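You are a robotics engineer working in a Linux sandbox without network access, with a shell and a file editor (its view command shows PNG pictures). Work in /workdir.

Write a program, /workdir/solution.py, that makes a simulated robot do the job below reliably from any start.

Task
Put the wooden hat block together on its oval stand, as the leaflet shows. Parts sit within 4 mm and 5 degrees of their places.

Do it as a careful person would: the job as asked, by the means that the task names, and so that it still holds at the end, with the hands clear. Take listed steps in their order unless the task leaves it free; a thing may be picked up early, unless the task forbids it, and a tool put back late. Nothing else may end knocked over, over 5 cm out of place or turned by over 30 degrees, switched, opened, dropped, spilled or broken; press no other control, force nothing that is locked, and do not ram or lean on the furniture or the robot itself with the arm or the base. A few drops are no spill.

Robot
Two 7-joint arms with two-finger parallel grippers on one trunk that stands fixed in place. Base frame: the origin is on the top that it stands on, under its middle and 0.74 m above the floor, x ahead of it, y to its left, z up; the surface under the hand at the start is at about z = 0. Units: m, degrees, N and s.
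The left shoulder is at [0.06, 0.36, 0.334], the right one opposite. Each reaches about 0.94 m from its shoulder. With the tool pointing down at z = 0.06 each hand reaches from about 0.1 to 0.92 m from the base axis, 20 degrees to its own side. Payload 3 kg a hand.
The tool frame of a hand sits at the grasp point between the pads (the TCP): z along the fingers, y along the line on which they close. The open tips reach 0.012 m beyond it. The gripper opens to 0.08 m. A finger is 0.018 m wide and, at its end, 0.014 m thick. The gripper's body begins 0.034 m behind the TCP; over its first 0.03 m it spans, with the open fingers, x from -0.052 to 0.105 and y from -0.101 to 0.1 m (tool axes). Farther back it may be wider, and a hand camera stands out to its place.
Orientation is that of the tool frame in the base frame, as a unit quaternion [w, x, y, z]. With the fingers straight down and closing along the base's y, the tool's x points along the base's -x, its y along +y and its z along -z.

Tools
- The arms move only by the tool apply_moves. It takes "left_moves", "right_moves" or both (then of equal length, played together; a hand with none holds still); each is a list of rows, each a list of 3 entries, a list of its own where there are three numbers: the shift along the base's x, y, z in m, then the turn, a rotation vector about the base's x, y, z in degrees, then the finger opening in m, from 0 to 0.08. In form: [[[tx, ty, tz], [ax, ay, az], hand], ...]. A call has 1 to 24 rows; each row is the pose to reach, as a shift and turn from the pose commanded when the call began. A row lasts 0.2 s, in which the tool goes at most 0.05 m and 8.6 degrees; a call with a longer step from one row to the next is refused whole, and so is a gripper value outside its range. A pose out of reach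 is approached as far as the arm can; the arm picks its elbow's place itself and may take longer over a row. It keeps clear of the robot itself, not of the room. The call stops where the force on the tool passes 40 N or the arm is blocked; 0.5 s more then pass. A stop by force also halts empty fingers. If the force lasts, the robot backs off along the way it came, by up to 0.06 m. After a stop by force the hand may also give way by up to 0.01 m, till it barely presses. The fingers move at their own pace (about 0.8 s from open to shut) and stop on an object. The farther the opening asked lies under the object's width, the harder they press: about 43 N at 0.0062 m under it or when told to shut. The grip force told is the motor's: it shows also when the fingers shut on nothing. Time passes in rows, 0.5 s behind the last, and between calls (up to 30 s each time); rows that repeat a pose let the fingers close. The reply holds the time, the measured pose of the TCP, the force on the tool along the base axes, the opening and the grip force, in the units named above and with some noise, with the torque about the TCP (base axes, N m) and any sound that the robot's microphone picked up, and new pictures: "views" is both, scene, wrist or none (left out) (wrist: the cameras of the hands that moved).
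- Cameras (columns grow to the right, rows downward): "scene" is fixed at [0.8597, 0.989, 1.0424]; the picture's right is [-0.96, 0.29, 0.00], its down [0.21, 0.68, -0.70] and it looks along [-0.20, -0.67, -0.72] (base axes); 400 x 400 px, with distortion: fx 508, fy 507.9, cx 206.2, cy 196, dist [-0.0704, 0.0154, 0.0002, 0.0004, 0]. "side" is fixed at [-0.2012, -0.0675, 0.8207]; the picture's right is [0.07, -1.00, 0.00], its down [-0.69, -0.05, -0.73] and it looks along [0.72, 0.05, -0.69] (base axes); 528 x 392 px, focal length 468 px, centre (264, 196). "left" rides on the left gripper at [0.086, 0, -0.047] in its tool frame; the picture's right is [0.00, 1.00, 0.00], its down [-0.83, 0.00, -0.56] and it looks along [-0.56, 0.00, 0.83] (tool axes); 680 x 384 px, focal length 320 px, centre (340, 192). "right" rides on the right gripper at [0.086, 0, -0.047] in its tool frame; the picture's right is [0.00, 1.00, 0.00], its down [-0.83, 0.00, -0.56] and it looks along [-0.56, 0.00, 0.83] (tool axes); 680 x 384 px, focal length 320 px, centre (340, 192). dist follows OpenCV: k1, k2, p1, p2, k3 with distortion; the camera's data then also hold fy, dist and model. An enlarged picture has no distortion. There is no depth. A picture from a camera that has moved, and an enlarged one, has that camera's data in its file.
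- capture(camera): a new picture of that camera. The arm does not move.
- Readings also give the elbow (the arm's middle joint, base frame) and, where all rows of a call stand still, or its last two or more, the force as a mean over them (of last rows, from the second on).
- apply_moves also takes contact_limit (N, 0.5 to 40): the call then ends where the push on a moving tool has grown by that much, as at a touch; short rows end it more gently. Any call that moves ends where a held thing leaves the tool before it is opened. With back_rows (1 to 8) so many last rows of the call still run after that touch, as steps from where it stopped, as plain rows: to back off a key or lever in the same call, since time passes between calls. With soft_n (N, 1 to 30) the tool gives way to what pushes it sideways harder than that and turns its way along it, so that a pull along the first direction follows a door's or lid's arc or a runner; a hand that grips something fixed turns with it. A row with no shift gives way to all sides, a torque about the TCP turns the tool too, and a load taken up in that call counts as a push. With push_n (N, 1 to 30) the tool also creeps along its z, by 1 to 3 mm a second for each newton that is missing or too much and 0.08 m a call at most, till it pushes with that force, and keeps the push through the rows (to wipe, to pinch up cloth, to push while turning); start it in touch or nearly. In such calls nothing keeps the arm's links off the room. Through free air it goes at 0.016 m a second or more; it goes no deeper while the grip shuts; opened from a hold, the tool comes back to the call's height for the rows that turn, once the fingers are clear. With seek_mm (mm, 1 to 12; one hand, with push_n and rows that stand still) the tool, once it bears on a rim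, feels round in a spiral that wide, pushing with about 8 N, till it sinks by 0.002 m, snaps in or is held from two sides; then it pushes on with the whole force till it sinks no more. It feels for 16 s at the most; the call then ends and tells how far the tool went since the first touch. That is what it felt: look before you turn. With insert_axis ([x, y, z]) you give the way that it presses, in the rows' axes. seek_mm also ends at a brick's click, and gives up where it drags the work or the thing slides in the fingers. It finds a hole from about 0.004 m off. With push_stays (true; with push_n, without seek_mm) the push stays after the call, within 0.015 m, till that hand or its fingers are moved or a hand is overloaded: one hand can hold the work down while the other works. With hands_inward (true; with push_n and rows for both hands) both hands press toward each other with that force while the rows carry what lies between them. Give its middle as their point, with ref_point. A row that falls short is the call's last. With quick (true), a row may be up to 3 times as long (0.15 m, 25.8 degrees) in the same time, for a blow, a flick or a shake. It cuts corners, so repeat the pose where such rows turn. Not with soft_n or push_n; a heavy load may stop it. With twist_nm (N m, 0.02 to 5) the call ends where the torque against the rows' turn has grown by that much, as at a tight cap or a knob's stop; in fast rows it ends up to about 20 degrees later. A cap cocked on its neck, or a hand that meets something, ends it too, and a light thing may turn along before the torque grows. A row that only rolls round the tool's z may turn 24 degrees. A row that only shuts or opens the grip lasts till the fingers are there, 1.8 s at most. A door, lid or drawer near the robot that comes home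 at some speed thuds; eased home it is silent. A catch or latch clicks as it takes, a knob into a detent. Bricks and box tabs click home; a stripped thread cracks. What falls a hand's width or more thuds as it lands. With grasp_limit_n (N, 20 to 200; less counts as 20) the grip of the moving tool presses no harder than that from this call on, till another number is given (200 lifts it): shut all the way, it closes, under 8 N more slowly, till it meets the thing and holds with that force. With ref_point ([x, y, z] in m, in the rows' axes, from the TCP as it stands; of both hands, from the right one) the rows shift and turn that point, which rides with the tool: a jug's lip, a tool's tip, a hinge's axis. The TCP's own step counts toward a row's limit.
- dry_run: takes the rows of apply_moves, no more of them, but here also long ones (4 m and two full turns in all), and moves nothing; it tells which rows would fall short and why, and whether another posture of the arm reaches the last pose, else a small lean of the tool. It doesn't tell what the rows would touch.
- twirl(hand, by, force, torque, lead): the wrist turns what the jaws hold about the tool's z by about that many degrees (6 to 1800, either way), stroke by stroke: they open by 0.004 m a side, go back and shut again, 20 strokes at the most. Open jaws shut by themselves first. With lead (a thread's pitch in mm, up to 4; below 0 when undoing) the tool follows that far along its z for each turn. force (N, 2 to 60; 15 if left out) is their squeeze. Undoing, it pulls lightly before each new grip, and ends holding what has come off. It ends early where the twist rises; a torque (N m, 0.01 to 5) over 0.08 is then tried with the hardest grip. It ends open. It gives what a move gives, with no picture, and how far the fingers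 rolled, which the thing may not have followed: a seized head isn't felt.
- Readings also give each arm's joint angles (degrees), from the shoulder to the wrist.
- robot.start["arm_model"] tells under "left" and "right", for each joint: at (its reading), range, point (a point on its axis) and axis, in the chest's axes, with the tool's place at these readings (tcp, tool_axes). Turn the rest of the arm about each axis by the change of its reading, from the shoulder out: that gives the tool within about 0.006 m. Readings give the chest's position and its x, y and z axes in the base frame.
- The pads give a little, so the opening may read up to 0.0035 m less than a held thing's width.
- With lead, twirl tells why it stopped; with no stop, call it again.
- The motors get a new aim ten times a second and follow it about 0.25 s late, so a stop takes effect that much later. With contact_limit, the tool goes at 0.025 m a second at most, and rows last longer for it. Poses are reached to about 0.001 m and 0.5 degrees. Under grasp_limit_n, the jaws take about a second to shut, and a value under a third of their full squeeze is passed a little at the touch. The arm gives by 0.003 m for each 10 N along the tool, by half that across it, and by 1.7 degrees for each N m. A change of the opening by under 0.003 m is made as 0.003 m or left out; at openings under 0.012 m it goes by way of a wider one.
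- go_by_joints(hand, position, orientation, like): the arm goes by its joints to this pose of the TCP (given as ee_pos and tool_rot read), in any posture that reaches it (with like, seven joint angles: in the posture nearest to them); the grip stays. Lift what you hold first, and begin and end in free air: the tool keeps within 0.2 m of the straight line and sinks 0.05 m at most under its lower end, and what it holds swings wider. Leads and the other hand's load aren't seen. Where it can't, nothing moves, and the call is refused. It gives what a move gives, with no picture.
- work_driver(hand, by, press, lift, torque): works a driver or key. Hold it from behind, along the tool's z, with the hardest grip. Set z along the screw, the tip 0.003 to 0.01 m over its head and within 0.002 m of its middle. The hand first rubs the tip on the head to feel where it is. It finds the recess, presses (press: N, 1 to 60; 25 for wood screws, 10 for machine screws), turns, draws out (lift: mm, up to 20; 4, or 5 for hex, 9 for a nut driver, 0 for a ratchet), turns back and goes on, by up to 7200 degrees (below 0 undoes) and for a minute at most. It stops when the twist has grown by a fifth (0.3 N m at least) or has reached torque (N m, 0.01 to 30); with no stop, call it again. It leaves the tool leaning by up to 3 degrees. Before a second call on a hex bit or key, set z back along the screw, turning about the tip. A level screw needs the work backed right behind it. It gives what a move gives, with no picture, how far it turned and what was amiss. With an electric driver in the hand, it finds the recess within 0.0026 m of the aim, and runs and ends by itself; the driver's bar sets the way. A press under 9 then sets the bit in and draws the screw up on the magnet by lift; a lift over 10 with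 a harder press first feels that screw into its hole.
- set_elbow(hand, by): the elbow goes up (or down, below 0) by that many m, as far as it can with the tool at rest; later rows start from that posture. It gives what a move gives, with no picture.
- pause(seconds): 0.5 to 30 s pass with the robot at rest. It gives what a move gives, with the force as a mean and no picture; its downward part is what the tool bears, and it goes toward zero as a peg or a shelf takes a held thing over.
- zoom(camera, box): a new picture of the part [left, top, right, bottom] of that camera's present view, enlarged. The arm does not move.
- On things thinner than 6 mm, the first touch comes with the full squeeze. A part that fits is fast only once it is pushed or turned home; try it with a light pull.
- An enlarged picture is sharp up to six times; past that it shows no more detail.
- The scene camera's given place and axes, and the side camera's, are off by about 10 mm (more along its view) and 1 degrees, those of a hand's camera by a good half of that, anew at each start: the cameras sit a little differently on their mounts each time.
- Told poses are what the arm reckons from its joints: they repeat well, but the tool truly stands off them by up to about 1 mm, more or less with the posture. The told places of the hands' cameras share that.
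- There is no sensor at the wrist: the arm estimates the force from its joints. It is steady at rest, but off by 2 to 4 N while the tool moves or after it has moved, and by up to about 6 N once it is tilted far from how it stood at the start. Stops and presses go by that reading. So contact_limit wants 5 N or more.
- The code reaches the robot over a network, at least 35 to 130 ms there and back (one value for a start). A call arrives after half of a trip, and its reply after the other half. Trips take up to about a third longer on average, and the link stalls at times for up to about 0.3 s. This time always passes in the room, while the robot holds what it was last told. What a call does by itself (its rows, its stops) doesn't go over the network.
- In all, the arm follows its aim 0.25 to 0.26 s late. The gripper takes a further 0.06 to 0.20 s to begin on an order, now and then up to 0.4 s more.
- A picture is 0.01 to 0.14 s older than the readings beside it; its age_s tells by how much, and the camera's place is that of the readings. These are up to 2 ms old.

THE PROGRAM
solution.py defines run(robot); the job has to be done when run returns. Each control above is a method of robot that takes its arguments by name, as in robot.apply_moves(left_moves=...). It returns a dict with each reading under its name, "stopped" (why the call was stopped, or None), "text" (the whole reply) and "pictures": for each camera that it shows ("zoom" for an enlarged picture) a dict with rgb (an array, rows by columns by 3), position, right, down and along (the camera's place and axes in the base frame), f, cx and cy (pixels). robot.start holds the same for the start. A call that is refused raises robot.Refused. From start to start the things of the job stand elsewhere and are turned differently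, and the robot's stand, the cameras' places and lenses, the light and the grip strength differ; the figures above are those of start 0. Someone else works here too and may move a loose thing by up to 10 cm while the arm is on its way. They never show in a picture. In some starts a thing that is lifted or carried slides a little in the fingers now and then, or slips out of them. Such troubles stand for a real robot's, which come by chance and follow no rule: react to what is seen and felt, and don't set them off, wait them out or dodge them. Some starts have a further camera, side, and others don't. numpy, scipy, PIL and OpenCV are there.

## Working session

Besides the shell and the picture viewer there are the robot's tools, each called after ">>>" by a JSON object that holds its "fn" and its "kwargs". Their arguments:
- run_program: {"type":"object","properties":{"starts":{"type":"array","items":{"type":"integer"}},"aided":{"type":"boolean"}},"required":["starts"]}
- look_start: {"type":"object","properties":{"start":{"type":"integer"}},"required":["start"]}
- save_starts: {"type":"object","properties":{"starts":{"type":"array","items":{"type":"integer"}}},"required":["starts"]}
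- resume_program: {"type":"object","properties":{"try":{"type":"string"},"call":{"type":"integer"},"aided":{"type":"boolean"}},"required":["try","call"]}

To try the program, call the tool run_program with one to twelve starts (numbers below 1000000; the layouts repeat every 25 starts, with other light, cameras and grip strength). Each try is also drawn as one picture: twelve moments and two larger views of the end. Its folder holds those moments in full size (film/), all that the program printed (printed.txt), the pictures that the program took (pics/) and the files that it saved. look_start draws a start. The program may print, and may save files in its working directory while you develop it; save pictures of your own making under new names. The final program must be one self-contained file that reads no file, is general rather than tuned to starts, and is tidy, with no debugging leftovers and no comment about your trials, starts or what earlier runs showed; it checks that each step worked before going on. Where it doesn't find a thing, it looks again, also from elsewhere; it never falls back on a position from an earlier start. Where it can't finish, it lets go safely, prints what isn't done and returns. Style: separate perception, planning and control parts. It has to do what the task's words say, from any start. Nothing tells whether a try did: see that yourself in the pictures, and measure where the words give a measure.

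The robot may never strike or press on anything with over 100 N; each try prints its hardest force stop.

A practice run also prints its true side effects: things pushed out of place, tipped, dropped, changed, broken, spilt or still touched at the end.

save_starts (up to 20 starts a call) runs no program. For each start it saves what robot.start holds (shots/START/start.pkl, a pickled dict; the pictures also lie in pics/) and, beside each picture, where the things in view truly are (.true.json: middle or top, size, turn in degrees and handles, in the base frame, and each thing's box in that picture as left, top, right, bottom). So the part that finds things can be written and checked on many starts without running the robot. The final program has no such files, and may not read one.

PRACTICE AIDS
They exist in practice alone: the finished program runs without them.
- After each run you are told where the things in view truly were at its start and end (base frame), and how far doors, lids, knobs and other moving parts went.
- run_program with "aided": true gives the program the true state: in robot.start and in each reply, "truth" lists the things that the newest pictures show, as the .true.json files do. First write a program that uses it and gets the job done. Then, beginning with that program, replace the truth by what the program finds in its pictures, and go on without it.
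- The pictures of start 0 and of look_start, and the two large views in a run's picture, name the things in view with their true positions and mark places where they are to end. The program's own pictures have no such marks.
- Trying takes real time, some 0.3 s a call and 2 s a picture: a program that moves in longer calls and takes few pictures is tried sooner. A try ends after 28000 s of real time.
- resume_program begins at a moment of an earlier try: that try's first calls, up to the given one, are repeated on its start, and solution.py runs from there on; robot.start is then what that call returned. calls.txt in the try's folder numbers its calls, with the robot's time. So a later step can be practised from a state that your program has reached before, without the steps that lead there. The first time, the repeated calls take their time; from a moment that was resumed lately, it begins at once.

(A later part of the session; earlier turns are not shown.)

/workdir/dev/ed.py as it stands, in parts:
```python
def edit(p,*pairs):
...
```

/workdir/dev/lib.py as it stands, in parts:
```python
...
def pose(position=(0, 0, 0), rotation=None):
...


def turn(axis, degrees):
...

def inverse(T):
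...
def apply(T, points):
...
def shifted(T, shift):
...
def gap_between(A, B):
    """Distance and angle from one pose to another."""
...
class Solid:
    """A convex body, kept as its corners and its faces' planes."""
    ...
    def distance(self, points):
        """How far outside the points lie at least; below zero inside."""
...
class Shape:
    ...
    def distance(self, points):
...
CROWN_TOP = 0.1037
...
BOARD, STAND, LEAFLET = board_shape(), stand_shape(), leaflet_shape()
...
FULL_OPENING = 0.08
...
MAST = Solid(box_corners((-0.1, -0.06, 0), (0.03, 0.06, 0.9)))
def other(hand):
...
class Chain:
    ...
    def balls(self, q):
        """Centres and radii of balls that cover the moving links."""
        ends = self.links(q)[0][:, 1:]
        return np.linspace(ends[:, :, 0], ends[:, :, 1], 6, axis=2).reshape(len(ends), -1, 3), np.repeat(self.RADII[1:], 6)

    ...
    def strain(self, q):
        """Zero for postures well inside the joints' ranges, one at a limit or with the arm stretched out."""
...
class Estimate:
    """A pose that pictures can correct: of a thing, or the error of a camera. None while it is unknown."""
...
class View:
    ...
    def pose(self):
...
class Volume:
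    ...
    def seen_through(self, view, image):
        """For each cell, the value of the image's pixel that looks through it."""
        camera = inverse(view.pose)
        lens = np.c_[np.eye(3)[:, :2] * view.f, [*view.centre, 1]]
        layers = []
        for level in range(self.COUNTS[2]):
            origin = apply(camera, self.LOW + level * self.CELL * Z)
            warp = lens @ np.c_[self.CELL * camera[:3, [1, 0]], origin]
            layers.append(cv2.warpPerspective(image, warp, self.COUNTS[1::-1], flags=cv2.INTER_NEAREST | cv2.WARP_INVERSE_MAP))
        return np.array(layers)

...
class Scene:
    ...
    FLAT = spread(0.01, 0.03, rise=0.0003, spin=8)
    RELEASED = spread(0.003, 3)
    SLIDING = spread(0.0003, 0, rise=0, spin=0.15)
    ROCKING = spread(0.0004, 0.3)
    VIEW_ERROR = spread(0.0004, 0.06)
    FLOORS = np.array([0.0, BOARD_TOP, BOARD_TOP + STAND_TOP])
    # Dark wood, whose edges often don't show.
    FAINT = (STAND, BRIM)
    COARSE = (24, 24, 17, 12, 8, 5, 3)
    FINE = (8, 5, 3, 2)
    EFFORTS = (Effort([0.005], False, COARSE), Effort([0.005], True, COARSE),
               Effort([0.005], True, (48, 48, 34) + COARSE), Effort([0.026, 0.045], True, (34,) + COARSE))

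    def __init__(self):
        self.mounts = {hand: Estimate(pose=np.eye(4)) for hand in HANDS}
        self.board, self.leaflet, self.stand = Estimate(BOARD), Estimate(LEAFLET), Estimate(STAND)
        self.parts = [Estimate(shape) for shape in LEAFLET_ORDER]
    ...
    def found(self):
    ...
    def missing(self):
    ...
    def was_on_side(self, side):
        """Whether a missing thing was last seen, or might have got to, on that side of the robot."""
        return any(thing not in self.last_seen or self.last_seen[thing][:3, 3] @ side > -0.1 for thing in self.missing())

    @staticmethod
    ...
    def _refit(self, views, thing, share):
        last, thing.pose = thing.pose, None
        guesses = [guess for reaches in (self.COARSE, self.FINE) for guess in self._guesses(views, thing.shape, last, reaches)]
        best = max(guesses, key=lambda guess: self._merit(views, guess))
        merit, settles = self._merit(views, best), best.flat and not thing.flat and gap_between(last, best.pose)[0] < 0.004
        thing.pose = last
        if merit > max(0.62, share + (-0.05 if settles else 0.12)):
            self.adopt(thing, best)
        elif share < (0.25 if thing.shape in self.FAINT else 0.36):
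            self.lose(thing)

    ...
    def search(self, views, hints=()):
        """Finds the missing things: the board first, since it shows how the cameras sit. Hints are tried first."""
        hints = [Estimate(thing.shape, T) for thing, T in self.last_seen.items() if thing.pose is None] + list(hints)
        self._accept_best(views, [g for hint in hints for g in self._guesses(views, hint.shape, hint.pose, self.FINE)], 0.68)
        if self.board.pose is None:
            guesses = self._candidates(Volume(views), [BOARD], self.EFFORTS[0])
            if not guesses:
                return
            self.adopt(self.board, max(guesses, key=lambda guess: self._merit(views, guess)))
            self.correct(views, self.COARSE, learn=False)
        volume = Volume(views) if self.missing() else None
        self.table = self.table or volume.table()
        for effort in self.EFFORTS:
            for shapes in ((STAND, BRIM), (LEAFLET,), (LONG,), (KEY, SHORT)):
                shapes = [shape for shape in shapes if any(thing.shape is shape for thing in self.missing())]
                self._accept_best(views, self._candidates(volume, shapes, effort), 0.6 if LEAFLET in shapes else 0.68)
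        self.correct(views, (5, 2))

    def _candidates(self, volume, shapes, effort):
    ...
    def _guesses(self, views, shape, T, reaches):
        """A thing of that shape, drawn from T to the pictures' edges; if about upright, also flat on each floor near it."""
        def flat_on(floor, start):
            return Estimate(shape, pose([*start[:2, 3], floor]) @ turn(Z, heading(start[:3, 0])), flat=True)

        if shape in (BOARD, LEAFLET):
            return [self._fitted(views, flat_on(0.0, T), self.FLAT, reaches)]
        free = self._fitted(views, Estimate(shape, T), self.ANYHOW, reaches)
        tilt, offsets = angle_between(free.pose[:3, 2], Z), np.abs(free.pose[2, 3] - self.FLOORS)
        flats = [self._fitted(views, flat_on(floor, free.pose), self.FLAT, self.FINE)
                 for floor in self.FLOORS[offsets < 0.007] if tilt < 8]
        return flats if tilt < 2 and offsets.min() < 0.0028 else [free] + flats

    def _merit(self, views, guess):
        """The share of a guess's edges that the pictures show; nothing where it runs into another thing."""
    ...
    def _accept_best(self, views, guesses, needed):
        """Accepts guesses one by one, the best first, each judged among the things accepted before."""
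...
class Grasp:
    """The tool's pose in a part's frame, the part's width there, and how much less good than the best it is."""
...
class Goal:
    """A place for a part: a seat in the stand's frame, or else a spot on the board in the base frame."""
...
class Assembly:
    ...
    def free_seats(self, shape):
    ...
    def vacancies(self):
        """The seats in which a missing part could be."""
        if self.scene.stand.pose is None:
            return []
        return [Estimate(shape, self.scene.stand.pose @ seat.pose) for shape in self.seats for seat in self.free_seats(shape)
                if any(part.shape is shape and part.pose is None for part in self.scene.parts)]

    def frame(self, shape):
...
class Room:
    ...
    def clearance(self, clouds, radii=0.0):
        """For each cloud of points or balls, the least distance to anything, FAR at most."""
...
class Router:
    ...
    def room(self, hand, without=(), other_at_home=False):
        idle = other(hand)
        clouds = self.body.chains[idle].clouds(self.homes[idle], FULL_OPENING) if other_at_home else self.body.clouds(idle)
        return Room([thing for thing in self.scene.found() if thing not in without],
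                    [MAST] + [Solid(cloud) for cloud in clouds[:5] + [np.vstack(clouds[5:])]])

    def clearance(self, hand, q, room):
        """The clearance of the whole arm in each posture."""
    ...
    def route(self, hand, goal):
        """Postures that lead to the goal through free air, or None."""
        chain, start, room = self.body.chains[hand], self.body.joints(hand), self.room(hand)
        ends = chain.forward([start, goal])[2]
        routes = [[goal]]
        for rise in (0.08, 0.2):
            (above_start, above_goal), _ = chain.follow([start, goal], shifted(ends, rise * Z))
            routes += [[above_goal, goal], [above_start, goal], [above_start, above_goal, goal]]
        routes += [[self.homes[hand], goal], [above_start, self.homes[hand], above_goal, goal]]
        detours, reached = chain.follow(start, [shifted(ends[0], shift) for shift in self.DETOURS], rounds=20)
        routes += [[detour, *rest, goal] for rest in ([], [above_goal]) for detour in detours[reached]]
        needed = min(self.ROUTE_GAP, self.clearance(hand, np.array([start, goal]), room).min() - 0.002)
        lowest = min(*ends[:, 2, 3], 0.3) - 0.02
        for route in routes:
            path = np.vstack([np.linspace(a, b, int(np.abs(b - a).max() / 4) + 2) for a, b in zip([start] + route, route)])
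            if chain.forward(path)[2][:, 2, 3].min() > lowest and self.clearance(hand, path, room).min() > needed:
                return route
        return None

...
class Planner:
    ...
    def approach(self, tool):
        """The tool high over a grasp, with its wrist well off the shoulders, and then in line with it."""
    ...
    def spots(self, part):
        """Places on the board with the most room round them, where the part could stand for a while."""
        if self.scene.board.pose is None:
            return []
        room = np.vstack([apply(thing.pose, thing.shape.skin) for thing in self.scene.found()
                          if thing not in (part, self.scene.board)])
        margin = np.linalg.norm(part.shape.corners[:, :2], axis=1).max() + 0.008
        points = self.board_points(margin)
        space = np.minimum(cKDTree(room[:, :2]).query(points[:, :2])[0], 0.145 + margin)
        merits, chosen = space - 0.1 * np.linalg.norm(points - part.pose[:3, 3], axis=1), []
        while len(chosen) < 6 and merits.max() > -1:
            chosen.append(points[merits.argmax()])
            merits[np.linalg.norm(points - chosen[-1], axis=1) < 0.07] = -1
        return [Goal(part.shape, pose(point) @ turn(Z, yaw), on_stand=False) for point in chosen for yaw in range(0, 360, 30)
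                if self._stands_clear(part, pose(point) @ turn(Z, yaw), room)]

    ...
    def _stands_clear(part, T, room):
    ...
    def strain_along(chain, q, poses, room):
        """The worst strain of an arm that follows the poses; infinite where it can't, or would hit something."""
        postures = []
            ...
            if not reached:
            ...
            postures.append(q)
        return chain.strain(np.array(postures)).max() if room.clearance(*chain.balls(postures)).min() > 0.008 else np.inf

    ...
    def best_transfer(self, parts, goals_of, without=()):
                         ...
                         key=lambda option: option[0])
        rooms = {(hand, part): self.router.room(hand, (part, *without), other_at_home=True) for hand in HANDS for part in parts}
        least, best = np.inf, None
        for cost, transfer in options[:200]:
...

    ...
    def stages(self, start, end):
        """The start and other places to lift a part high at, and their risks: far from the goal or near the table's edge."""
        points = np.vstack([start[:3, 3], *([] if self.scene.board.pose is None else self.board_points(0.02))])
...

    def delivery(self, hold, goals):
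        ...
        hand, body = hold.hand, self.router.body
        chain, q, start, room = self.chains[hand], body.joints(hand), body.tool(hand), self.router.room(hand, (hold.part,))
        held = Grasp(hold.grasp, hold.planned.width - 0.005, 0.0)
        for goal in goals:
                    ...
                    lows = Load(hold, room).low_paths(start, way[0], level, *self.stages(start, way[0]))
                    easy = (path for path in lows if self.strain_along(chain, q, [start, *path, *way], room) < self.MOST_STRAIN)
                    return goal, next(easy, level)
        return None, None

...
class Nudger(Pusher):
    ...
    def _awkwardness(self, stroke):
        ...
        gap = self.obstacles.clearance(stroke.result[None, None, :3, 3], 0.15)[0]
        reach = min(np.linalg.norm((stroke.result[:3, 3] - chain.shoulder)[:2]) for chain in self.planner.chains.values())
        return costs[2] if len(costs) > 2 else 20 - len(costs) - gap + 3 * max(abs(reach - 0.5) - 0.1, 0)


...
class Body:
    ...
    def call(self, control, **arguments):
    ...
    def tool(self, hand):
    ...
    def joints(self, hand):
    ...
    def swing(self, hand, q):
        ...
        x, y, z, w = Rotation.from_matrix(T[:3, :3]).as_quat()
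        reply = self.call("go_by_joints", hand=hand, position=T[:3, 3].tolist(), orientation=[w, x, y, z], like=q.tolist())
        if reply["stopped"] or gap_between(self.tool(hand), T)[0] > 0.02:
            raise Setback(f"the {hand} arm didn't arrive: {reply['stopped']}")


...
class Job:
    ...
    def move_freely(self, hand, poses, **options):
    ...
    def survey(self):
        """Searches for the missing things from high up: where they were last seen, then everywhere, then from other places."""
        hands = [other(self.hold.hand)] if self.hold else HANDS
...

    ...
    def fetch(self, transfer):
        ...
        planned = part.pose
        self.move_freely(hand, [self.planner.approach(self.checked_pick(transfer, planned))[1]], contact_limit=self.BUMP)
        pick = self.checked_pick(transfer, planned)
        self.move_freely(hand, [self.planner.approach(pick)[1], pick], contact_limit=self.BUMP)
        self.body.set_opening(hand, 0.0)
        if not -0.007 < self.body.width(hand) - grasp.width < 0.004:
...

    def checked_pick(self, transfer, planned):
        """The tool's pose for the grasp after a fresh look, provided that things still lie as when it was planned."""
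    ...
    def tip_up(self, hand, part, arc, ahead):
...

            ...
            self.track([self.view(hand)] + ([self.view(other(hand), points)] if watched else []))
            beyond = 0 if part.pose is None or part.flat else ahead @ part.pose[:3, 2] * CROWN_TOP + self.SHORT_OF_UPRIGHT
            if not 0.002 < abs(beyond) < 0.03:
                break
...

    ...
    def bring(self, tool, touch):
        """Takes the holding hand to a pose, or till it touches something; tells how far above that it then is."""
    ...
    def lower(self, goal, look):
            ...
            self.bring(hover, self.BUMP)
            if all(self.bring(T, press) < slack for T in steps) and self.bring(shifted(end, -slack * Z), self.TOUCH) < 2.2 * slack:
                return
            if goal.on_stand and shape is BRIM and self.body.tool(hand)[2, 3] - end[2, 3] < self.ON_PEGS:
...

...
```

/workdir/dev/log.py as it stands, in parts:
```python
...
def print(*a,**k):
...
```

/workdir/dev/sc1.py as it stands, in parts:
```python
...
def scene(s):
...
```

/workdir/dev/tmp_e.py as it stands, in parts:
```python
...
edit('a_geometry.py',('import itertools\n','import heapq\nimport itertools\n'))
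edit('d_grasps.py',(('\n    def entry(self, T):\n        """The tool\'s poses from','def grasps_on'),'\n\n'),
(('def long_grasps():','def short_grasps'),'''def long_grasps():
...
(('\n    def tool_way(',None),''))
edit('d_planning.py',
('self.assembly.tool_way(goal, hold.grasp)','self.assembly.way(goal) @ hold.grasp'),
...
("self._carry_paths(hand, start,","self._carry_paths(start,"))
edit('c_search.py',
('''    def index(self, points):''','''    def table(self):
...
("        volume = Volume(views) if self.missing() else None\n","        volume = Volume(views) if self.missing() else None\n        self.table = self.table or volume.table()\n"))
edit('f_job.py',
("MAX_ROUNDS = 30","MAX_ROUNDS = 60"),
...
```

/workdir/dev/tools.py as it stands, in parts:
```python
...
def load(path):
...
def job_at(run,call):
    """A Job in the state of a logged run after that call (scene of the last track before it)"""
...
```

```bash
cd /workdir/dev; cp -r ../src src_037pre; python - <<'E'
from ed import edit
edit('b_models.py',('''        return np.linspace(ends[:, :, 0], ends[:, :, 1], 6, axis=2).reshape(len(ends), -1, 3), np.repeat(self.RADII[1:], 6)''',
'''        centres = np.linspace(ends[:, :, 0], ends[:, :, 1], 6, axis=2)
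        return centres.reshape(len(ends), -1, 3), np.repeat(self.RADII[1:], 6)'''))
edit('c_search.py',
('''        layers = []
        for level''','''        layers, flags = [], cv2.INTER_NEAREST | cv2.WARP_INVERSE_MAP
        for level'''),
('''flags=cv2.INTER_NEAREST | cv2.WARP_INVERSE_MAP))''','''flags=flags))'''),
('''        return any(thing not in self.last_seen or self.last_seen[thing][:3, 3] @ side > -0.1 for thing in self.missing())''',
'''        return any(thing not in self.last_seen or self.last_seen[thing][:3, 3] @ side > -0.1
                   for thing in self.missing())'''),
('''        guesses = [guess for reaches in (self.COARSE, self.FINE) for guess in self._guesses(views, thing.shape, last, reaches)]''',
'''        guesses = [guess for reaches in (self.COARSE, self.FINE)
                   for guess in self._guesses(views, thing.shape, last, reaches)]'''),
('''        merit, settles = self._merit(views, best), best.flat and not thing.flat and gap_between(last, best.pose)[0] < 0.004''',
'''        merit = self._merit(views, best)
        settles = best.flat and not thing.flat and gap_between(last, best.pose)[0] < 0.004'''),
('''        self._accept_best(views, [g for hint in hints for g in self._guesses(views, hint.shape, hint.pose, self.FINE)], 0.68)''',
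'''        guesses = [guess for hint in hints for guess in self._guesses(views, hint.shape, hint.pose, self.FINE)]
        self._accept_best(views, guesses, self.CONVINCING)'''),
('''                self._accept_best(views, self._candidates(volume, shapes, effort), 0.6 if LEAFLET in shapes else 0.68)''',
'''                needed = self.CONVINCING - 0.08 * (LEAFLET in shapes)
                self._accept_best(views, self._candidates(volume, shapes, effort), needed)'''),
('''    COARSE = (24, 24, 17''','''    CONVINCING = 0.68
    COARSE = (24, 24, 17'''),
('''"""A thing of that shape, drawn from T to the pictures' edges; if about upright, also flat on each floor near it."""''',
'''"""The shape, drawn from T to the pictures' edges; if about upright, also flat on each floor near it."""'''))
edit('d_grasps.py',('''        return [Estimate(shape, self.scene.stand.pose @ seat.pose) for shape in self.seats for seat in self.free_seats(shape)
''','''        return [Estimate(shape, self.scene.stand.pose @ seat.pose)
                for shape in self.seats for seat in self.free_seats(shape)
'''))
edit('d_planning.py',
('''        clouds = self.body.chains[idle].clouds(self.homes[idle], FULL_OPENING) if other_at_home else self.body.clouds(idle)''',
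'''        chain = self.body.chains[idle]
        clouds = chain.clouds(self.homes[idle], FULL_OPENING) if other_at_home else self.body.clouds(idle)'''),
('''            path = np.vstack([np.linspace(a, b, int(np.abs(b - a).max() / 4) + 2) for a, b in zip([start] + route, route)])''',
'''            legs = zip([start] + route, route)
            path = np.vstack([np.linspace(a, b, int(np.abs(b - a).max() / 4) + 2) for a, b in legs])'''),
('''        return [Goal(part.shape, pose(point) @ turn(Z, yaw), on_stand=False) for point in chosen for yaw in range(0, 360, 30)
                if self._stands_clear(part, pose(point) @ turn(Z, yaw), room)]''',
'''        poses = [pose(point) @ turn(Z, yaw) for point in chosen for yaw in range(0, 360, 30)]
        return [Goal(part.shape, T, on_stand=False) for T in poses if self._stands_clear(part, T, room)]'''),
('''        return chain.strain(np.array(postures)).max() if room.clearance(*chain.balls(postures)).min() > 0.008 else np.inf''',
'''        is_clear = room.clearance(*chain.balls(postures)).min() > 0.008
        return chain.strain(np.array(postures)).max() if is_clear else np.inf'''),
('''        rooms = {(hand, part): self.router.room(hand, (part, *without), other_at_home=True) for hand in HANDS for part in parts}''',
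'''        rooms = {(hand, part): self.router.room(hand, (part, *without), other_at_home=True)
                 for hand in HANDS for part in parts}'''),
('''"""The start and other places to lift a part high at, and their risks: far from the goal or near the table's edge."""''',
'''"""Places to lift a part high at, the start first, and their risks: far from the goal, or near an edge."""'''),
('''        chain, q, start, room = self.chains[hand], body.joints(hand), body.tool(hand), self.router.room(hand, (hold.part,))
        held = Grasp(hold.grasp, hold.planned.width - 0.005, 0.0)''',
'''        chain, q, start = self.chains[hand], body.joints(hand), body.tool(hand)
        room, held = self.router.room(hand, (hold.part,)), Grasp(hold.grasp, hold.planned.width - 0.005, 0.0)'''),
('''                    easy = (path for path in lows if self.strain_along(chain, q, [start, *path, *way], room) < self.MOST_STRAIN)''',
'''                    easy = (path for path in lows
                            if self.strain_along(chain, q, [start, *path, *way], room) < self.MOST_STRAIN)'''))
edit('d_righting.py',('''        reach = min(np.linalg.norm((stroke.result[:3, 3] - chain.shoulder)[:2]) for chain in self.planner.chains.values())''',
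'''        place = stroke.result[:2, 3]
        reach = min(np.linalg.norm(place - chain.shoulder[:2]) for chain in self.planner.chains.values())'''))
edit('e_control.py',('''        reply = self.call("go_by_joints", hand=hand, position=T[:3, 3].tolist(), orientation=[w, x, y, z], like=q.tolist())''',
'''        reply = self.call("go_by_joints", hand=hand, position=T[:3, 3].tolist(), orientation=[w, x, y, z],
                          like=q.tolist())'''))
edit('f_job.py',('''"""Searches for the missing things from high up: where they were last seen, then everywhere, then from other places."""''',
'''"""Searches for the missing things from high up: where last seen, then everywhere, then from other places."""'''),
('''        self.move_freely(hand, [self.planner.approach(self.checked_pick(transfer, planned))[1]], contact_limit=self.BUMP)
''','''        pick = self.checked_pick(transfer, planned)
        self.move_freely(hand, [self.planner.approach(pick)[1]], contact_limit=self.BUMP)
'''),
('''            beyond = 0 if part.pose is None or part.flat else ahead @ part.pose[:3, 2] * CROWN_TOP + self.SHORT_OF_UPRIGHT
''','''            if part.pose is None or part.flat:
                break
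            beyond = ahead @ part.pose[:3, 2] * CROWN_TOP + self.SHORT_OF_UPRIGHT
'''),
('''            if all(self.bring(T, press) < slack for T in steps) and self.bring(shifted(end, -slack * Z), self.TOUCH) < 2.2 * slack:
''','''            went_in = all(self.bring(T, press) < slack for T in steps)
            if went_in and self.bring(shifted(end, -slack * Z), self.TOUCH) < 2.2 * slack:
'''))
E
python build.py rec.py log.py; awk 'length>120' lib.py | wc -l; python -c "import lib"
```

```text
0
```

>>> {"fn": "run_program", "kwargs": {"starts": [45,51,33,27,28,29,30,31]}}

```text
start 45: the program ran to its end; ended at 465 s after 246 calls; force stops 0; side effects: none; picture: runs/037_start45/film.png
truly, at the start (base frame, m): oval block stand middle [0.545, -0.024, 0.03], turned 89.0 degrees; brim half middle [0.543, -0.233, 0.026], turned -91.0 degrees; brim half middle [0.508, -0.405, 0.026], turned 77.0 degrees; long crown piece middle [0.413, 0.292, 0.063], turned 75.0 degrees; long crown piece middle [0.532, 0.251, 0.063], turned 87.0 degrees; short crown piece middle [0.632, 0.165, 0.063], turned 93.0 degrees; short crown piece middle [0.637, 0.25, 0.063], turned 86.0 degrees; key piece middle [0.656, 0.335, 0.073], turned 74.0 degrees; hat board middle [0.545, -0.024, 0.006], turned 89.0 degrees; leaflet middle [0.183, 0.041, 0.133], turned 94.0 degrees
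truly, at the end (base frame, m): oval block stand middle [0.545, -0.024, 0.03], turned 89.0 degrees; brim half middle [0.545, -0.091, 0.042], turned -91.0 degrees; brim half middle [0.546, 0.043, 0.042], turned 89.0 degrees; long crown piece middle [0.494, -0.022, 0.079], turned 89.0 degrees; long crown piece middle [0.596, -0.025, 0.079], turned -91.0 degrees; short crown piece middle [0.545, -0.087, 0.079], turned -91.0 degrees; short crown piece middle [0.547, 0.041, 0.079], turned 89.0 degrees; key piece middle [0.546, -0.023, 0.089], turned 89.0 degrees
Setback: the brim half can't be taken anywhere as it is held
The hat block is put together.

start 51: the program ran to its end; ended at 1272 s after 484 calls; force stops 0; side effects: none; picture: runs/037_start51/film.png
truly, at the start (base frame, m): oval block stand middle [0.553, -0.012, 0.03], turned 4.0 degrees; brim half middle [0.584, -0.243, 0.026], turned -89.0 degrees; brim half middle [0.463, -0.424, 0.026], turned 74.0 degrees; long crown piece middle [0.319, 0.225, 0.025], turned 91.0 degrees; long crown piece middle [0.511, 0.26, 0.063], turned 89.0 degrees; short crown piece middle [0.611, 0.176, 0.063], turned 95.0 degrees; short crown piece middle [0.673, 0.254, 0.063], turned -62.0 degrees; key piece middle [0.588, 0.351, 0.073], turned -179.0 degrees; hat board middle [0.528, -0.015, 0.006], turned 91.0 degrees; leaflet middle [0.18, 0.066, 0.133], turned 90.0 degrees
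truly, at the end (base frame, m): oval block stand middle [0.553, -0.012, 0.03], turned 4.0 degrees; brim half middle [0.487, -0.017, 0.042], turned -176.0 degrees; brim half middle [0.62, -0.007, 0.042], turned 4.0 degrees; long crown piece middle [0.558, -0.063, 0.079], turned -175.0 degrees; long crown piece middle [0.551, 0.039, 0.079], turned 4.0 degrees; short crown piece middle [0.618, -0.008, 0.079], turned 4.0 degrees; short crown piece middle [0.491, -0.017, 0.079], turned -175.0 degrees; key piece middle [0.554, -0.012, 0.089], turned -176.0 degrees
Setback: the right hand met something: stopped in row 7 (right hand): the arm was blocked; the commanded pose is now the measured one
Setback: the right hand met something: stopped in row 7 (right hand): the arm was blocked; the commanded pose is now the measured one
Setback: the right hand met something: stopped in row 8 (right hand): the arm was blocked (forearm on something outside); the commanded pose is now the measured one
The hat block is put together.

start 33: the program ran to its end; ended at 1087 s after 482 calls; force stops 1, the hardest at 40 N; side effects: none; picture: runs/037_start33/film.png
truly, at the start (base frame, m): oval block stand middle [0.512, 0.073, 0.03], turned 89.0 degrees; brim half middle [0.507, -0.135, 0.026], turned -91.0 degrees; brim half middle [0.502, -0.33, 0.026], turned 64.0 degrees; long crown piece middle [0.277, 0.379, 0.025], turned 84.0 degrees; long crown piece middle [0.465, 0.392, 0.063], turned 69.0 degrees; short crown piece middle [0.602, 0.261, 0.063], turned 93.0 degrees; short crown piece middle [0.634, 0.349, 0.063], turned 62.0 degrees; key piece middle [0.591, 0.46, 0.073], turned -103.0 degrees; hat board middle [0.512, 0.073, 0.006], turned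 89.0 degrees
truly, at the end (base frame, m): oval block stand middle [0.513, 0.073, 0.03], turned 89.0 degrees; brim half middle [0.511, 0.006, 0.042], turned -91.0 degrees; brim half middle [0.514, 0.139, 0.042], turned 89.0 degrees; long crown piece middle [0.563, 0.071, 0.079], turned -92.0 degrees; long crown piece middle [0.461, 0.073, 0.079], turned 89.0 degrees; short crown piece middle [0.514, 0.136, 0.079], turned 88.0 degrees; short crown piece middle [0.511, 0.009, 0.079], turned -92.0 degrees; key piece middle [0.512, 0.073, 0.089], turned -91.0 degrees; yellow scrap tray middle [0.48, -0.655, 0.013], turned 90.0 degrees
Setback: the brim half slipped out of the fingers
The hat block is put together.

start 27: the program ran to its end; ended at 360 s after 202 calls; force stops 0; side effects: none; picture: runs/037_start27/film.png
truly, at the start (base frame, m): oval block stand middle [0.525, 0.03, 0.03], turned 90.0 degrees; brim half middle [0.525, -0.179, 0.026], turned -90.0 degrees; brim half middle [0.572, -0.394, 0.025], turned 111.0 degrees; long crown piece middle [0.394, 0.27, 0.063], turned -115.0 degrees; long crown piece middle [0.51, 0.305, 0.063], turned 88.0 degrees; short crown piece middle [0.674, 0.218, 0.063], turned 156.0 degrees; short crown piece middle [0.615, 0.305, 0.063], turned 87.0 degrees; key piece middle [0.662, 0.407, 0.073], turned -81.0 degrees; hat board middle [0.525, 0.03, 0.006], turned 90.0 degrees; leaflet middle [0.175, -0.002, 0.133], turned 87.0 degrees
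truly, at the end (base frame, m): oval block stand middle [0.525, 0.03, 0.03], turned 90.0 degrees; brim half middle [0.525, -0.037, 0.042], turned -90.0 degrees; brim half middle [0.526, 0.097, 0.042], turned 90.0 degrees; long crown piece middle [0.577, 0.029, 0.079], turned -90.0 degrees; long crown piece middle [0.475, 0.03, 0.079], turned 90.0 degrees; short crown piece middle [0.526, -0.033, 0.079], turned -90.0 degrees; short crown piece middle [0.527, 0.094, 0.079], turned 90.0 degrees; key piece middle [0.526, 0.031, 0.089], turned -90.0 degrees
The hat block is put together.

start 28: the program ran to its end; ended at 756 s after 403 calls; force stops 0; side effects: none; picture: runs/037_start28/film.png
truly, at the start (base frame, m): oval block stand middle [0.516, -0.01, 0.03], turned 88.0 degrees; brim half middle [0.508, -0.218, 0.026], turned -92.0 degrees; brim half middle [0.454, -0.389, 0.026], turned -100.0 degrees; long crown piece middle [0.328, 0.109, 0.056], turned 81.0 degrees; long crown piece middle [0.457, 0.283, 0.063], turned 178.0 degrees; short crown piece middle [0.63, 0.176, 0.063], turned -28.0 degrees; short crown piece middle [0.653, 0.278, 0.063], turned 113.0 degrees; key piece middle [0.669, 0.415, 0.07], turned 118.0 degrees; hat board middle [0.516, -0.01, 0.006], turned 88.0 degrees; leaflet middle [0.163, -0.005, 0.133], turned 91.0 degrees
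truly, at the end (base frame, m): oval block stand middle [0.516, -0.01, 0.03], turned 88.0 degrees; brim half middle [0.514, -0.077, 0.042], turned -92.0 degrees; brim half middle [0.519, 0.057, 0.042], turned 87.0 degrees; long crown piece middle [0.466, -0.008, 0.079], turned 88.0 degrees; long crown piece middle [0.567, -0.012, 0.079], turned -92.0 degrees; short crown piece middle [0.514, -0.074, 0.079], turned -93.0 degrees; short crown piece middle [0.518, 0.054, 0.079], turned 88.0 degrees; key piece middle [0.517, -0.01, 0.089], turned 88.0 degrees
Setback: the brim half can't be taken anywhere as it is held
Setback: the brim half can't be taken anywhere as it is held
Setback: the brim half can't be taken anywhere as it is held
Setback: the short crown piece slipped out of the fingers
Setback: the short crown piece slipped out of the fingers
Setback: the short crown piece slipped out of the fingers
Setback: the short crown piece slipped out of the fingers
Setback: the key piece slipped out of the fingers
The hat block is put together.

start 29: the program ran to its end; ended at 369 s after 204 calls; force stops 0; side effects: none; picture: runs/037_start29/film.png
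truly, at the start (base frame, m): oval block stand middle [0.531, -0.034, 0.03], turned 89.0 degrees; brim half middle [0.527, -0.243, 0.026], turned -91.0 degrees; brim half middle [0.554, -0.398, 0.026], turned 87.0 degrees; long crown piece middle [0.386, 0.215, 0.063], turned 71.0 degrees; long crown piece middle [0.521, 0.241, 0.063], turned 87.0 degrees; short crown piece middle [0.651, 0.169, 0.063], turned 93.0 degrees; short crown piece middle [0.686, 0.262, 0.063], turned -75.0 degrees; key piece middle [0.622, 0.362, 0.073], turned 14.0 degrees; hat board middle [0.531, -0.034, 0.006], turned 89.0 degrees; leaflet middle [0.183, -0.022, 0.133], turned 85.0 degrees
truly, at the end (base frame, m): oval block stand middle [0.531, -0.034, 0.03], turned 89.0 degrees; brim half middle [0.53, -0.101, 0.042], turned -91.0 degrees; brim half middle [0.532, 0.032, 0.042], turned 89.0 degrees; long crown piece middle [0.48, -0.033, 0.079], turned 89.0 degrees; long crown piece middle [0.581, -0.036, 0.079], turned -91.0 degrees; short crown piece middle [0.532, 0.029, 0.079], turned 89.0 degrees; short crown piece middle [0.53, -0.098, 0.079], turned -91.0 degrees; key piece middle [0.531, -0.035, 0.089], turned 89.0 degrees
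The hat block is put together.

start 30: the program ran to its end; ended at 393 s after 204 calls; force stops 0; side effects: none; picture: runs/037_start30/film.png
truly, at the start (base frame, m): oval block stand middle [0.53, -0.022, 0.03], turned 87.0 degrees; brim half middle [0.52, -0.231, 0.026], turned -93.0 degrees; brim half middle [0.536, -0.408, 0.026], turned -94.0 degrees; long crown piece middle [0.391, 0.217, 0.063], turned -42.0 degrees; long crown piece middle [0.527, 0.253, 0.063], turned 85.0 degrees; short crown piece middle [0.623, 0.164, 0.063], turned 91.0 degrees; short crown piece middle [0.632, 0.248, 0.063], turned 84.0 degrees; key piece middle [0.682, 0.341, 0.073], turned -28.0 degrees; hat board middle [0.53, -0.022, 0.006], turned 87.0 degrees; leaflet middle [0.189, -0.005, 0.133], turned 87.0 degrees
truly, at the end (base frame, m): oval block stand middle [0.53, -0.022, 0.03], turned 87.0 degrees; brim half middle [0.527, -0.089, 0.042], turned -93.0 degrees; brim half middle [0.533, 0.044, 0.042], turned 87.0 degrees; long crown piece middle [0.581, -0.024, 0.079], turned -92.0 degrees; long crown piece middle [0.479, -0.02, 0.079], turned 88.0 degrees; short crown piece middle [0.527, -0.086, 0.079], turned -92.0 degrees; short crown piece middle [0.532, 0.042, 0.079], turned 88.0 degrees; key piece middle [0.53, -0.022, 0.089], turned -92.0 degrees
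The hat block is put together.

start 31: the program ran to its end; ended at 400 s after 227 calls; force stops 1, the hardest at 40 N; side effects: none; picture: runs/037_start31/film.png
truly, at the start (base frame, m): oval block stand middle [0.48, 0.038, 0.03], turned 91.0 degrees; brim half middle [0.483, -0.171, 0.026], turned -89.0 degrees; brim half middle [0.484, -0.297, 0.026], turned -89.0 degrees; long crown piece middle [0.312, 0.258, 0.062], turned -150.0 degrees; long crown piece middle [0.462, 0.313, 0.063], turned 89.0 degrees; short crown piece middle [0.629, 0.222, 0.063], turned -169.0 degrees; short crown piece middle [0.567, 0.314, 0.063], turned 88.0 degrees; key piece middle [0.561, 0.399, 0.073], turned -179.0 degrees; hat board middle [0.48, 0.038, 0.006], turned 91.0 degrees; leaflet middle [0.176, -0.045, 0.133], turned 89.0 degrees
truly, at the end (base frame, m): oval block stand middle [0.481, 0.038, 0.03], turned 91.0 degrees; brim half middle [0.482, -0.029, 0.042], turned -89.0 degrees; brim half middle [0.48, 0.104, 0.042], turned 91.0 degrees; long crown piece middle [0.532, 0.038, 0.079], turned -89.0 degrees; long crown piece middle [0.43, 0.037, 0.079], turned 91.0 degrees; short crown piece middle [0.48, 0.101, 0.079], turned 91.0 degrees; short crown piece middle [0.482, -0.026, 0.079], turned -89.0 degrees; key piece middle [0.48, 0.038, 0.089], turned 91.0 degrees
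The hat block is put together.
```

```bash
cd /workdir/dev; python sum.py 037; cat lc.sh; grep -n -B4 -A2 "blocked" ../runs/037_start51/log.txt | cut -c1-260 | head -60
```

```text
037_start27  S Lbr Rbr Rlo# Llo Lsh Lsh Lke 892s
037_start28  S Lbr Rbr#! S Rbr#! S Rbr#! S Rbr# Rlo# Rlo Lsh#! S Lsh#! S Lsh#! S Lsh Lsh>park Rsh#! S Lsh^ Lke#! S Lke 1446s
037_start29  S Rbr# Rbr# Rlo# Llo Lsh Lsh Lke 919s
037_start30  S Rbr# Rbr# Rlo# Rlo# Lsh Lsh^ Lke 928s
037_start31  S Lbr Rbr# Rlo# Llo Lsh Lke>park Lsh Lke 989s
037_start33  S[lo] S Lbr Rbr# Lbr#! S Lbr Llo NONE S NONE S NONE S NONE S NONE S NONE S NONE S NONE S NONE## S NONE#^ S Llo Lsh Lsh Lke 1936s
037_start45  S Rbr#! S Rbr Rbr# Rlo# Llo Lke>park Lsh Lsh^ Lke 1099s
037_start51  S Rbr# Rbr# Llo NONE S NONE S NONE S NONE# S NONE S NONE S NONE S NONE S NONE#! NONE#! NONE#! NONE S NONE S NONE S NONE S NONE S NONE#^ S Llo^ Rsh# Lsh Lke 2052s
#!/bin/bash
# lc.sh RUN FROM TO [width]
sed -n "$2,$3p" /workdir/runs/$1/log.txt | grep -v swing | sed 's/ -> /→/; s/, /,/g; s/clNone//; s/bo [0-9]* [0-9]*% [0-9.]* [0-9.]*|//; s/le [0-9]* [0-9]*% [0-9.]* [0-9.]*|//; s/ a\[[^]]*\]//; s/STOP.*changed by as.*/STOP/; s/ t[0-9]* / /; s/ [0-9.]*s / /' | cut -c1-${4:-130}
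235-STROKE 13s [0.346, 0.421, 0.0] -101 CD right 6 [0.329, 0.344, 0.037] z[0.1, 0.3, -1.0] => [0.357, 0.48, 0.025] -101
236-#239 swing r [0.37, 0.31, 0.21]
237-  track 1v 0.2s bo 154 97% 0.2 0.1|st 41 85% 0.2 0.0|br 35 91% 0.2 0.0|lo 136 96% 1.4 1.5|sh 44 80% 0.2 0.1|sh 18 97% 0.2 0.0|ke 95 89% 0.4 0.2|
238-#241 t687 r 3r d[0.0, 0.0, 0.0] a[0, 0, 0] o0 clNone -> [371.7, 309.1, 210.0] F[-1.7, -2.6, 2.2] w0.0  
239:#242 t695 r 7r d[-43.0, 35.2, -173.0] a[0.1, -0.2, 0.0] o0 cl12.0 -> [327.4, 338.8, 53.5] F[-1.4, -1.4, 1.5] w0.0 STOP stopped in row 7 (right hand): the arm was blocked; the commanded pose 
240:PRINT Setback: the right hand met something: stopped in row 7 (right hand): the arm was blocked; the commanded pose is now the measured one
241-#243 t697 r 7r d[42.5, -36.9, 156.5] a[0.0, 0.0, 0.0] o0 clNone -> [369.8, 302.7, 210.8] F[-2.6, -0.8, -1.8] w0.0  
242-WITHDRAWN
243-PLAN 0.2s None
244-STROKE 13s [0.345, 0.42, 0.0] -101 CD right 6 [0.328, 0.344, 0.037] z[0.1, 0.3, -1.0] => [0.357, 0.479, 0.025] -101
245-  track 1v 0.2s bo 138 99% 0.3 0.0|st 80 85% 0.4 0.1|br 69 92% 0.1 0.0|br 26 88% 0.1 0.0|lo 136 99% 0.9 0.3|sh 31 97% 0.4 0.0|ke 34 93% 0.3 0.0|
246-#245 t711 r 3r d[0.0, 0.0, 0.0] a[0, 0, 0] o0 clNone -> [369.9, 302.8, 210.4] F[-2.7, -1.4, -1.4] w0.0  
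247:#246 t720 r 7r d[-41.7, 40.8, -173.4] a[-0.2, 0.4, -0.2] o0 cl12.0 -> [328.6, 342.8, 40.7] F[-2.1, -0.1, -0.6] w0.0 STOP stopped in row 7 (right hand): the arm was blocked; the commanded pose 
248:PRINT Setback: the right hand met something: stopped in row 7 (right hand): the arm was blocked; the commanded pose is now the measured one
249-#247 t722 r 7r d[42.7, -35.6, 169.3] a[0.0, 0.0, 0.0] o0 clNone -> [371.7, 307.7, 210.0] F[-3.3, -0.8, -0.9] w0.0  
250-WITHDRAWN
--
252-STROKE 24s [0.345, 0.419, 0.0] -101 CD right 6 [0.331, 0.341, 0.039] z[0.3, 0.2, -1.0] => [0.35, 0.444, 0.025] -101
253-#248 swing r [0.42, 0.3, 0.21]
254-  track 1v 0.2s bo 113 99% 0.3 0.1|st 126 88% 0.3 0.1|br 160 88% 0.7 0.3|br 49 94% 0.6 0.2|lo 130 94% 1.2 0.9|sh 88 96% 0.1 0.2|
255-#250 t753 r 3r d[0.0, 0.0, 0.0] a[0, 0, 0] o0 clNone -> [417.3, 299.4, 210.3] F[-1.8, -1.7, 0.8] w0.0  
256:#251 t762 r 8r d[-86.3, 41.5, -171.7] a[-0.0, -0.2, -0.0] o0 cl12.0 -> [328.2, 338.4, 47.5] F[-2.4, -2.0, 1.2] w0.0 STOP stopped in row 8 (right hand): the arm was blocked (forearm on somethi 
257:PRINT Setback: the right hand met something: stopped in row 8 (right hand): the arm was blocked (forearm on something outside); the commanded pose is now the measured one
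258-#252 t764 r 9r d[88.6, -43.6, 162.5] a[0.0, 0.0, 0.0] o0 clNone -> [416.5, 295.2, 209.6] F[-2.8, -3.1, -0.4] w0.0  
259-WITHDRAWN
```

```bash
cd /workdir/dev; for s in 31 33; do grep -n "STOP" ../runs/037_start$s/log.txt | grep -v "changed by as much" | cut -c1-260; done
```

```text
58:#67 t134 r 1r d[-0.1, 0.4, -5.1] a[-0.2, 0.2, 0.4] o0 cl9.0 -> [445.0, 142.3, 42.2] F[0.7, -1.3, -0.6] w42.6 STOP stopped in row 1 (right hand): the force on the tool passed its limit  
83:#93 t179 r 1r d[0.4, 0.1, -4.9] a[0.3, 0.1, 0.1] o0 cl9.0 -> [530.5, 39.2, 102.0] F[1.7, -1.9, -1.6] w49.6 STOP stopped in row 1 (right hand): the force on the tool changed by as muc 
65:#80 t170 r 1r d[-0.4, 0.3, -21.1] a[0.3, 0.2, -0.0] o0 cl9.0 -> [557.2, -171.9, 25.4] F[0.8, 0.7, -0.3] w42.9 STOP stopped in row 1 (right hand): the force on the tool changed by as muc 
80:#94 t199 l 20r d[-67.0, 53.1, 53.9] a[-0.2, -0.1, 58.0] o0 clNone -> [487.5, -145.2, 53.8] F[-3.5, -0.2, 8.1] w0.0 STOP stopped in row 7 (left hand): the held thing left the tool; the comman 
302:#316 t812 l 11r d[-11.7, -25.2, 0.0] a[-0.1, -0.1, 4.5] o0 cl9.0 -> [425.8, 609.2, 45.0] F[-1.9, 1.0, -0.3] w0.0 STOP stopped in row 11 (left hand): the force on the tool changed by as muc 
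311:#325 t821 l 2r d[-0.5, -9.8, 5.9] a[0.0, -0.3, 0.2] o0 clNone -> [422.7, 556.1, 113.8] F[-0.5, 2.2, 3.0] w0.0 STOP stopped in row 2 (left hand): the force on the tool passed its limit a 
328:#342 t864 l 10r d[-7.5, -25.8, -0.3] a[-0.1, 0.1, 3.0] o0 cl9.0 -> [424.2, 608.7, 44.5] F[-1.2, 1.4, -0.1] w0.0 STOP stopped in row 10 (left hand): the force on the tool changed by as muc 
```

```bash
cd /workdir/dev; export OMP_NUM_THREADS=1; cat > t21.py <<'E'
from t9 import *
run=sys.argv[1]
D=pickle.load(open(f'../runs/{run}/rec.pkl','rb'))
for call in map(int,sys.argv[3:]):
    job=job_at(run,call); hand=sys.argv[2]; ch=job.body.chains[hand]; q=job.body.joints(hand)
    c,r=ch.balls(q[None])
    print(call,q.round(),'elbow',job.body.state[hand+'_elbow'],D['log'][call-1][2]['stopped'])
    for t in job.scene.found():
        d=t.shape.distance(apply(inverse(t.pose),c[0]))-r
        if d.min()<.04: print('  ',t.shape.name,f'{d.min()*1e3:.0f} ball',d.argmin(),c[0][d.argmin()].round(3))
    for i,cl in enumerate(job.body.clouds(other(hand))):
        d=Solid(cl).distance(c[0])-r
        if d.min()<.04: print('   other',i,f'{d.min()*1e3:.0f} ball',d.argmin())
    print('   mast',((MAST.distance(c[0])-r).min()*1e3).round())
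E
python t21.py 037_start51 right 241 242 246 250 251; ls ../runs/037_start51 ../runs/037_start51/film; grep -n "" ../runs/037_start51/calls.txt | sed -n '240,252p' | cut -c1-200
```

```text
241 [62. 33.  2. 96.  6. 35. 71.] elbow [0.1691, -0.145, 0.5549] None
   leaflet 37 ball 4 [ 0.124 -0.239  0.547]
   mast 69.0
242 [68. 50.  2. 91.  5. 21. 75.] elbow [0.1712, -0.0851, 0.4718] stopped in row 7 (right hand): the arm was blocked; the commanded pose is now the measured one
   leaflet 10 ball 3 [ 0.116 -0.225  0.455]
   mast 48.0
246 [67. 53.  2. 88.  5. 21. 75.] elbow [0.173, -0.08, 0.4589] stopped in row 7 (right hand): the arm was blocked; the commanded pose is now the measured one
   leaflet 6 ball 3 [ 0.118 -0.221  0.449]
   mast 42.0
250 [  63.   36.   -0.   90.  -13.   39. -142.] elbow [0.175, -0.137, 0.543] None
   leaflet 37 ball 4 [ 0.127 -0.229  0.54 ]
   mast 65.0
251 [  72.   52.   -3.   87.  -19.   28. -128.] elbow [0.1561, -0.0759, 0.4633] stopped in row 8 (right hand): the arm was blocked (forearm on something outside); the commanded pose is now the measured one
   leaflet 5 ball 3 [ 0.106 -0.218  0.451]
   mast 34.0
../runs/037_start51:
calls.txt
film
film.png
log.txt
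pics
printed.txt
rec.pkl
solution.py

../runs/037_start51/film:
00_0s.png
01_63s.png
02_87s.png
03_125s.png
04_157s.png
05_251s.png
06_344s.png
07_526s.png
08_660s.png
09_934s.png
10_1098s.png
11_1272s.png
240:240 685.2 s capture
241:241 687.2 s apply_moves
242:242 694.8 s apply_moves
243:243 696.7 s apply_moves
244:244 709.9 s capture
245:245 711.3 s apply_moves
246:246 719.6 s apply_moves
247:247 721.5 s apply_moves
248:248 751.4 s go_by_joints
249:249 751.4 s capture
250:250 752.8 s apply_moves
251:251 761.9 s apply_moves
252:252 764.3 s apply_moves
```

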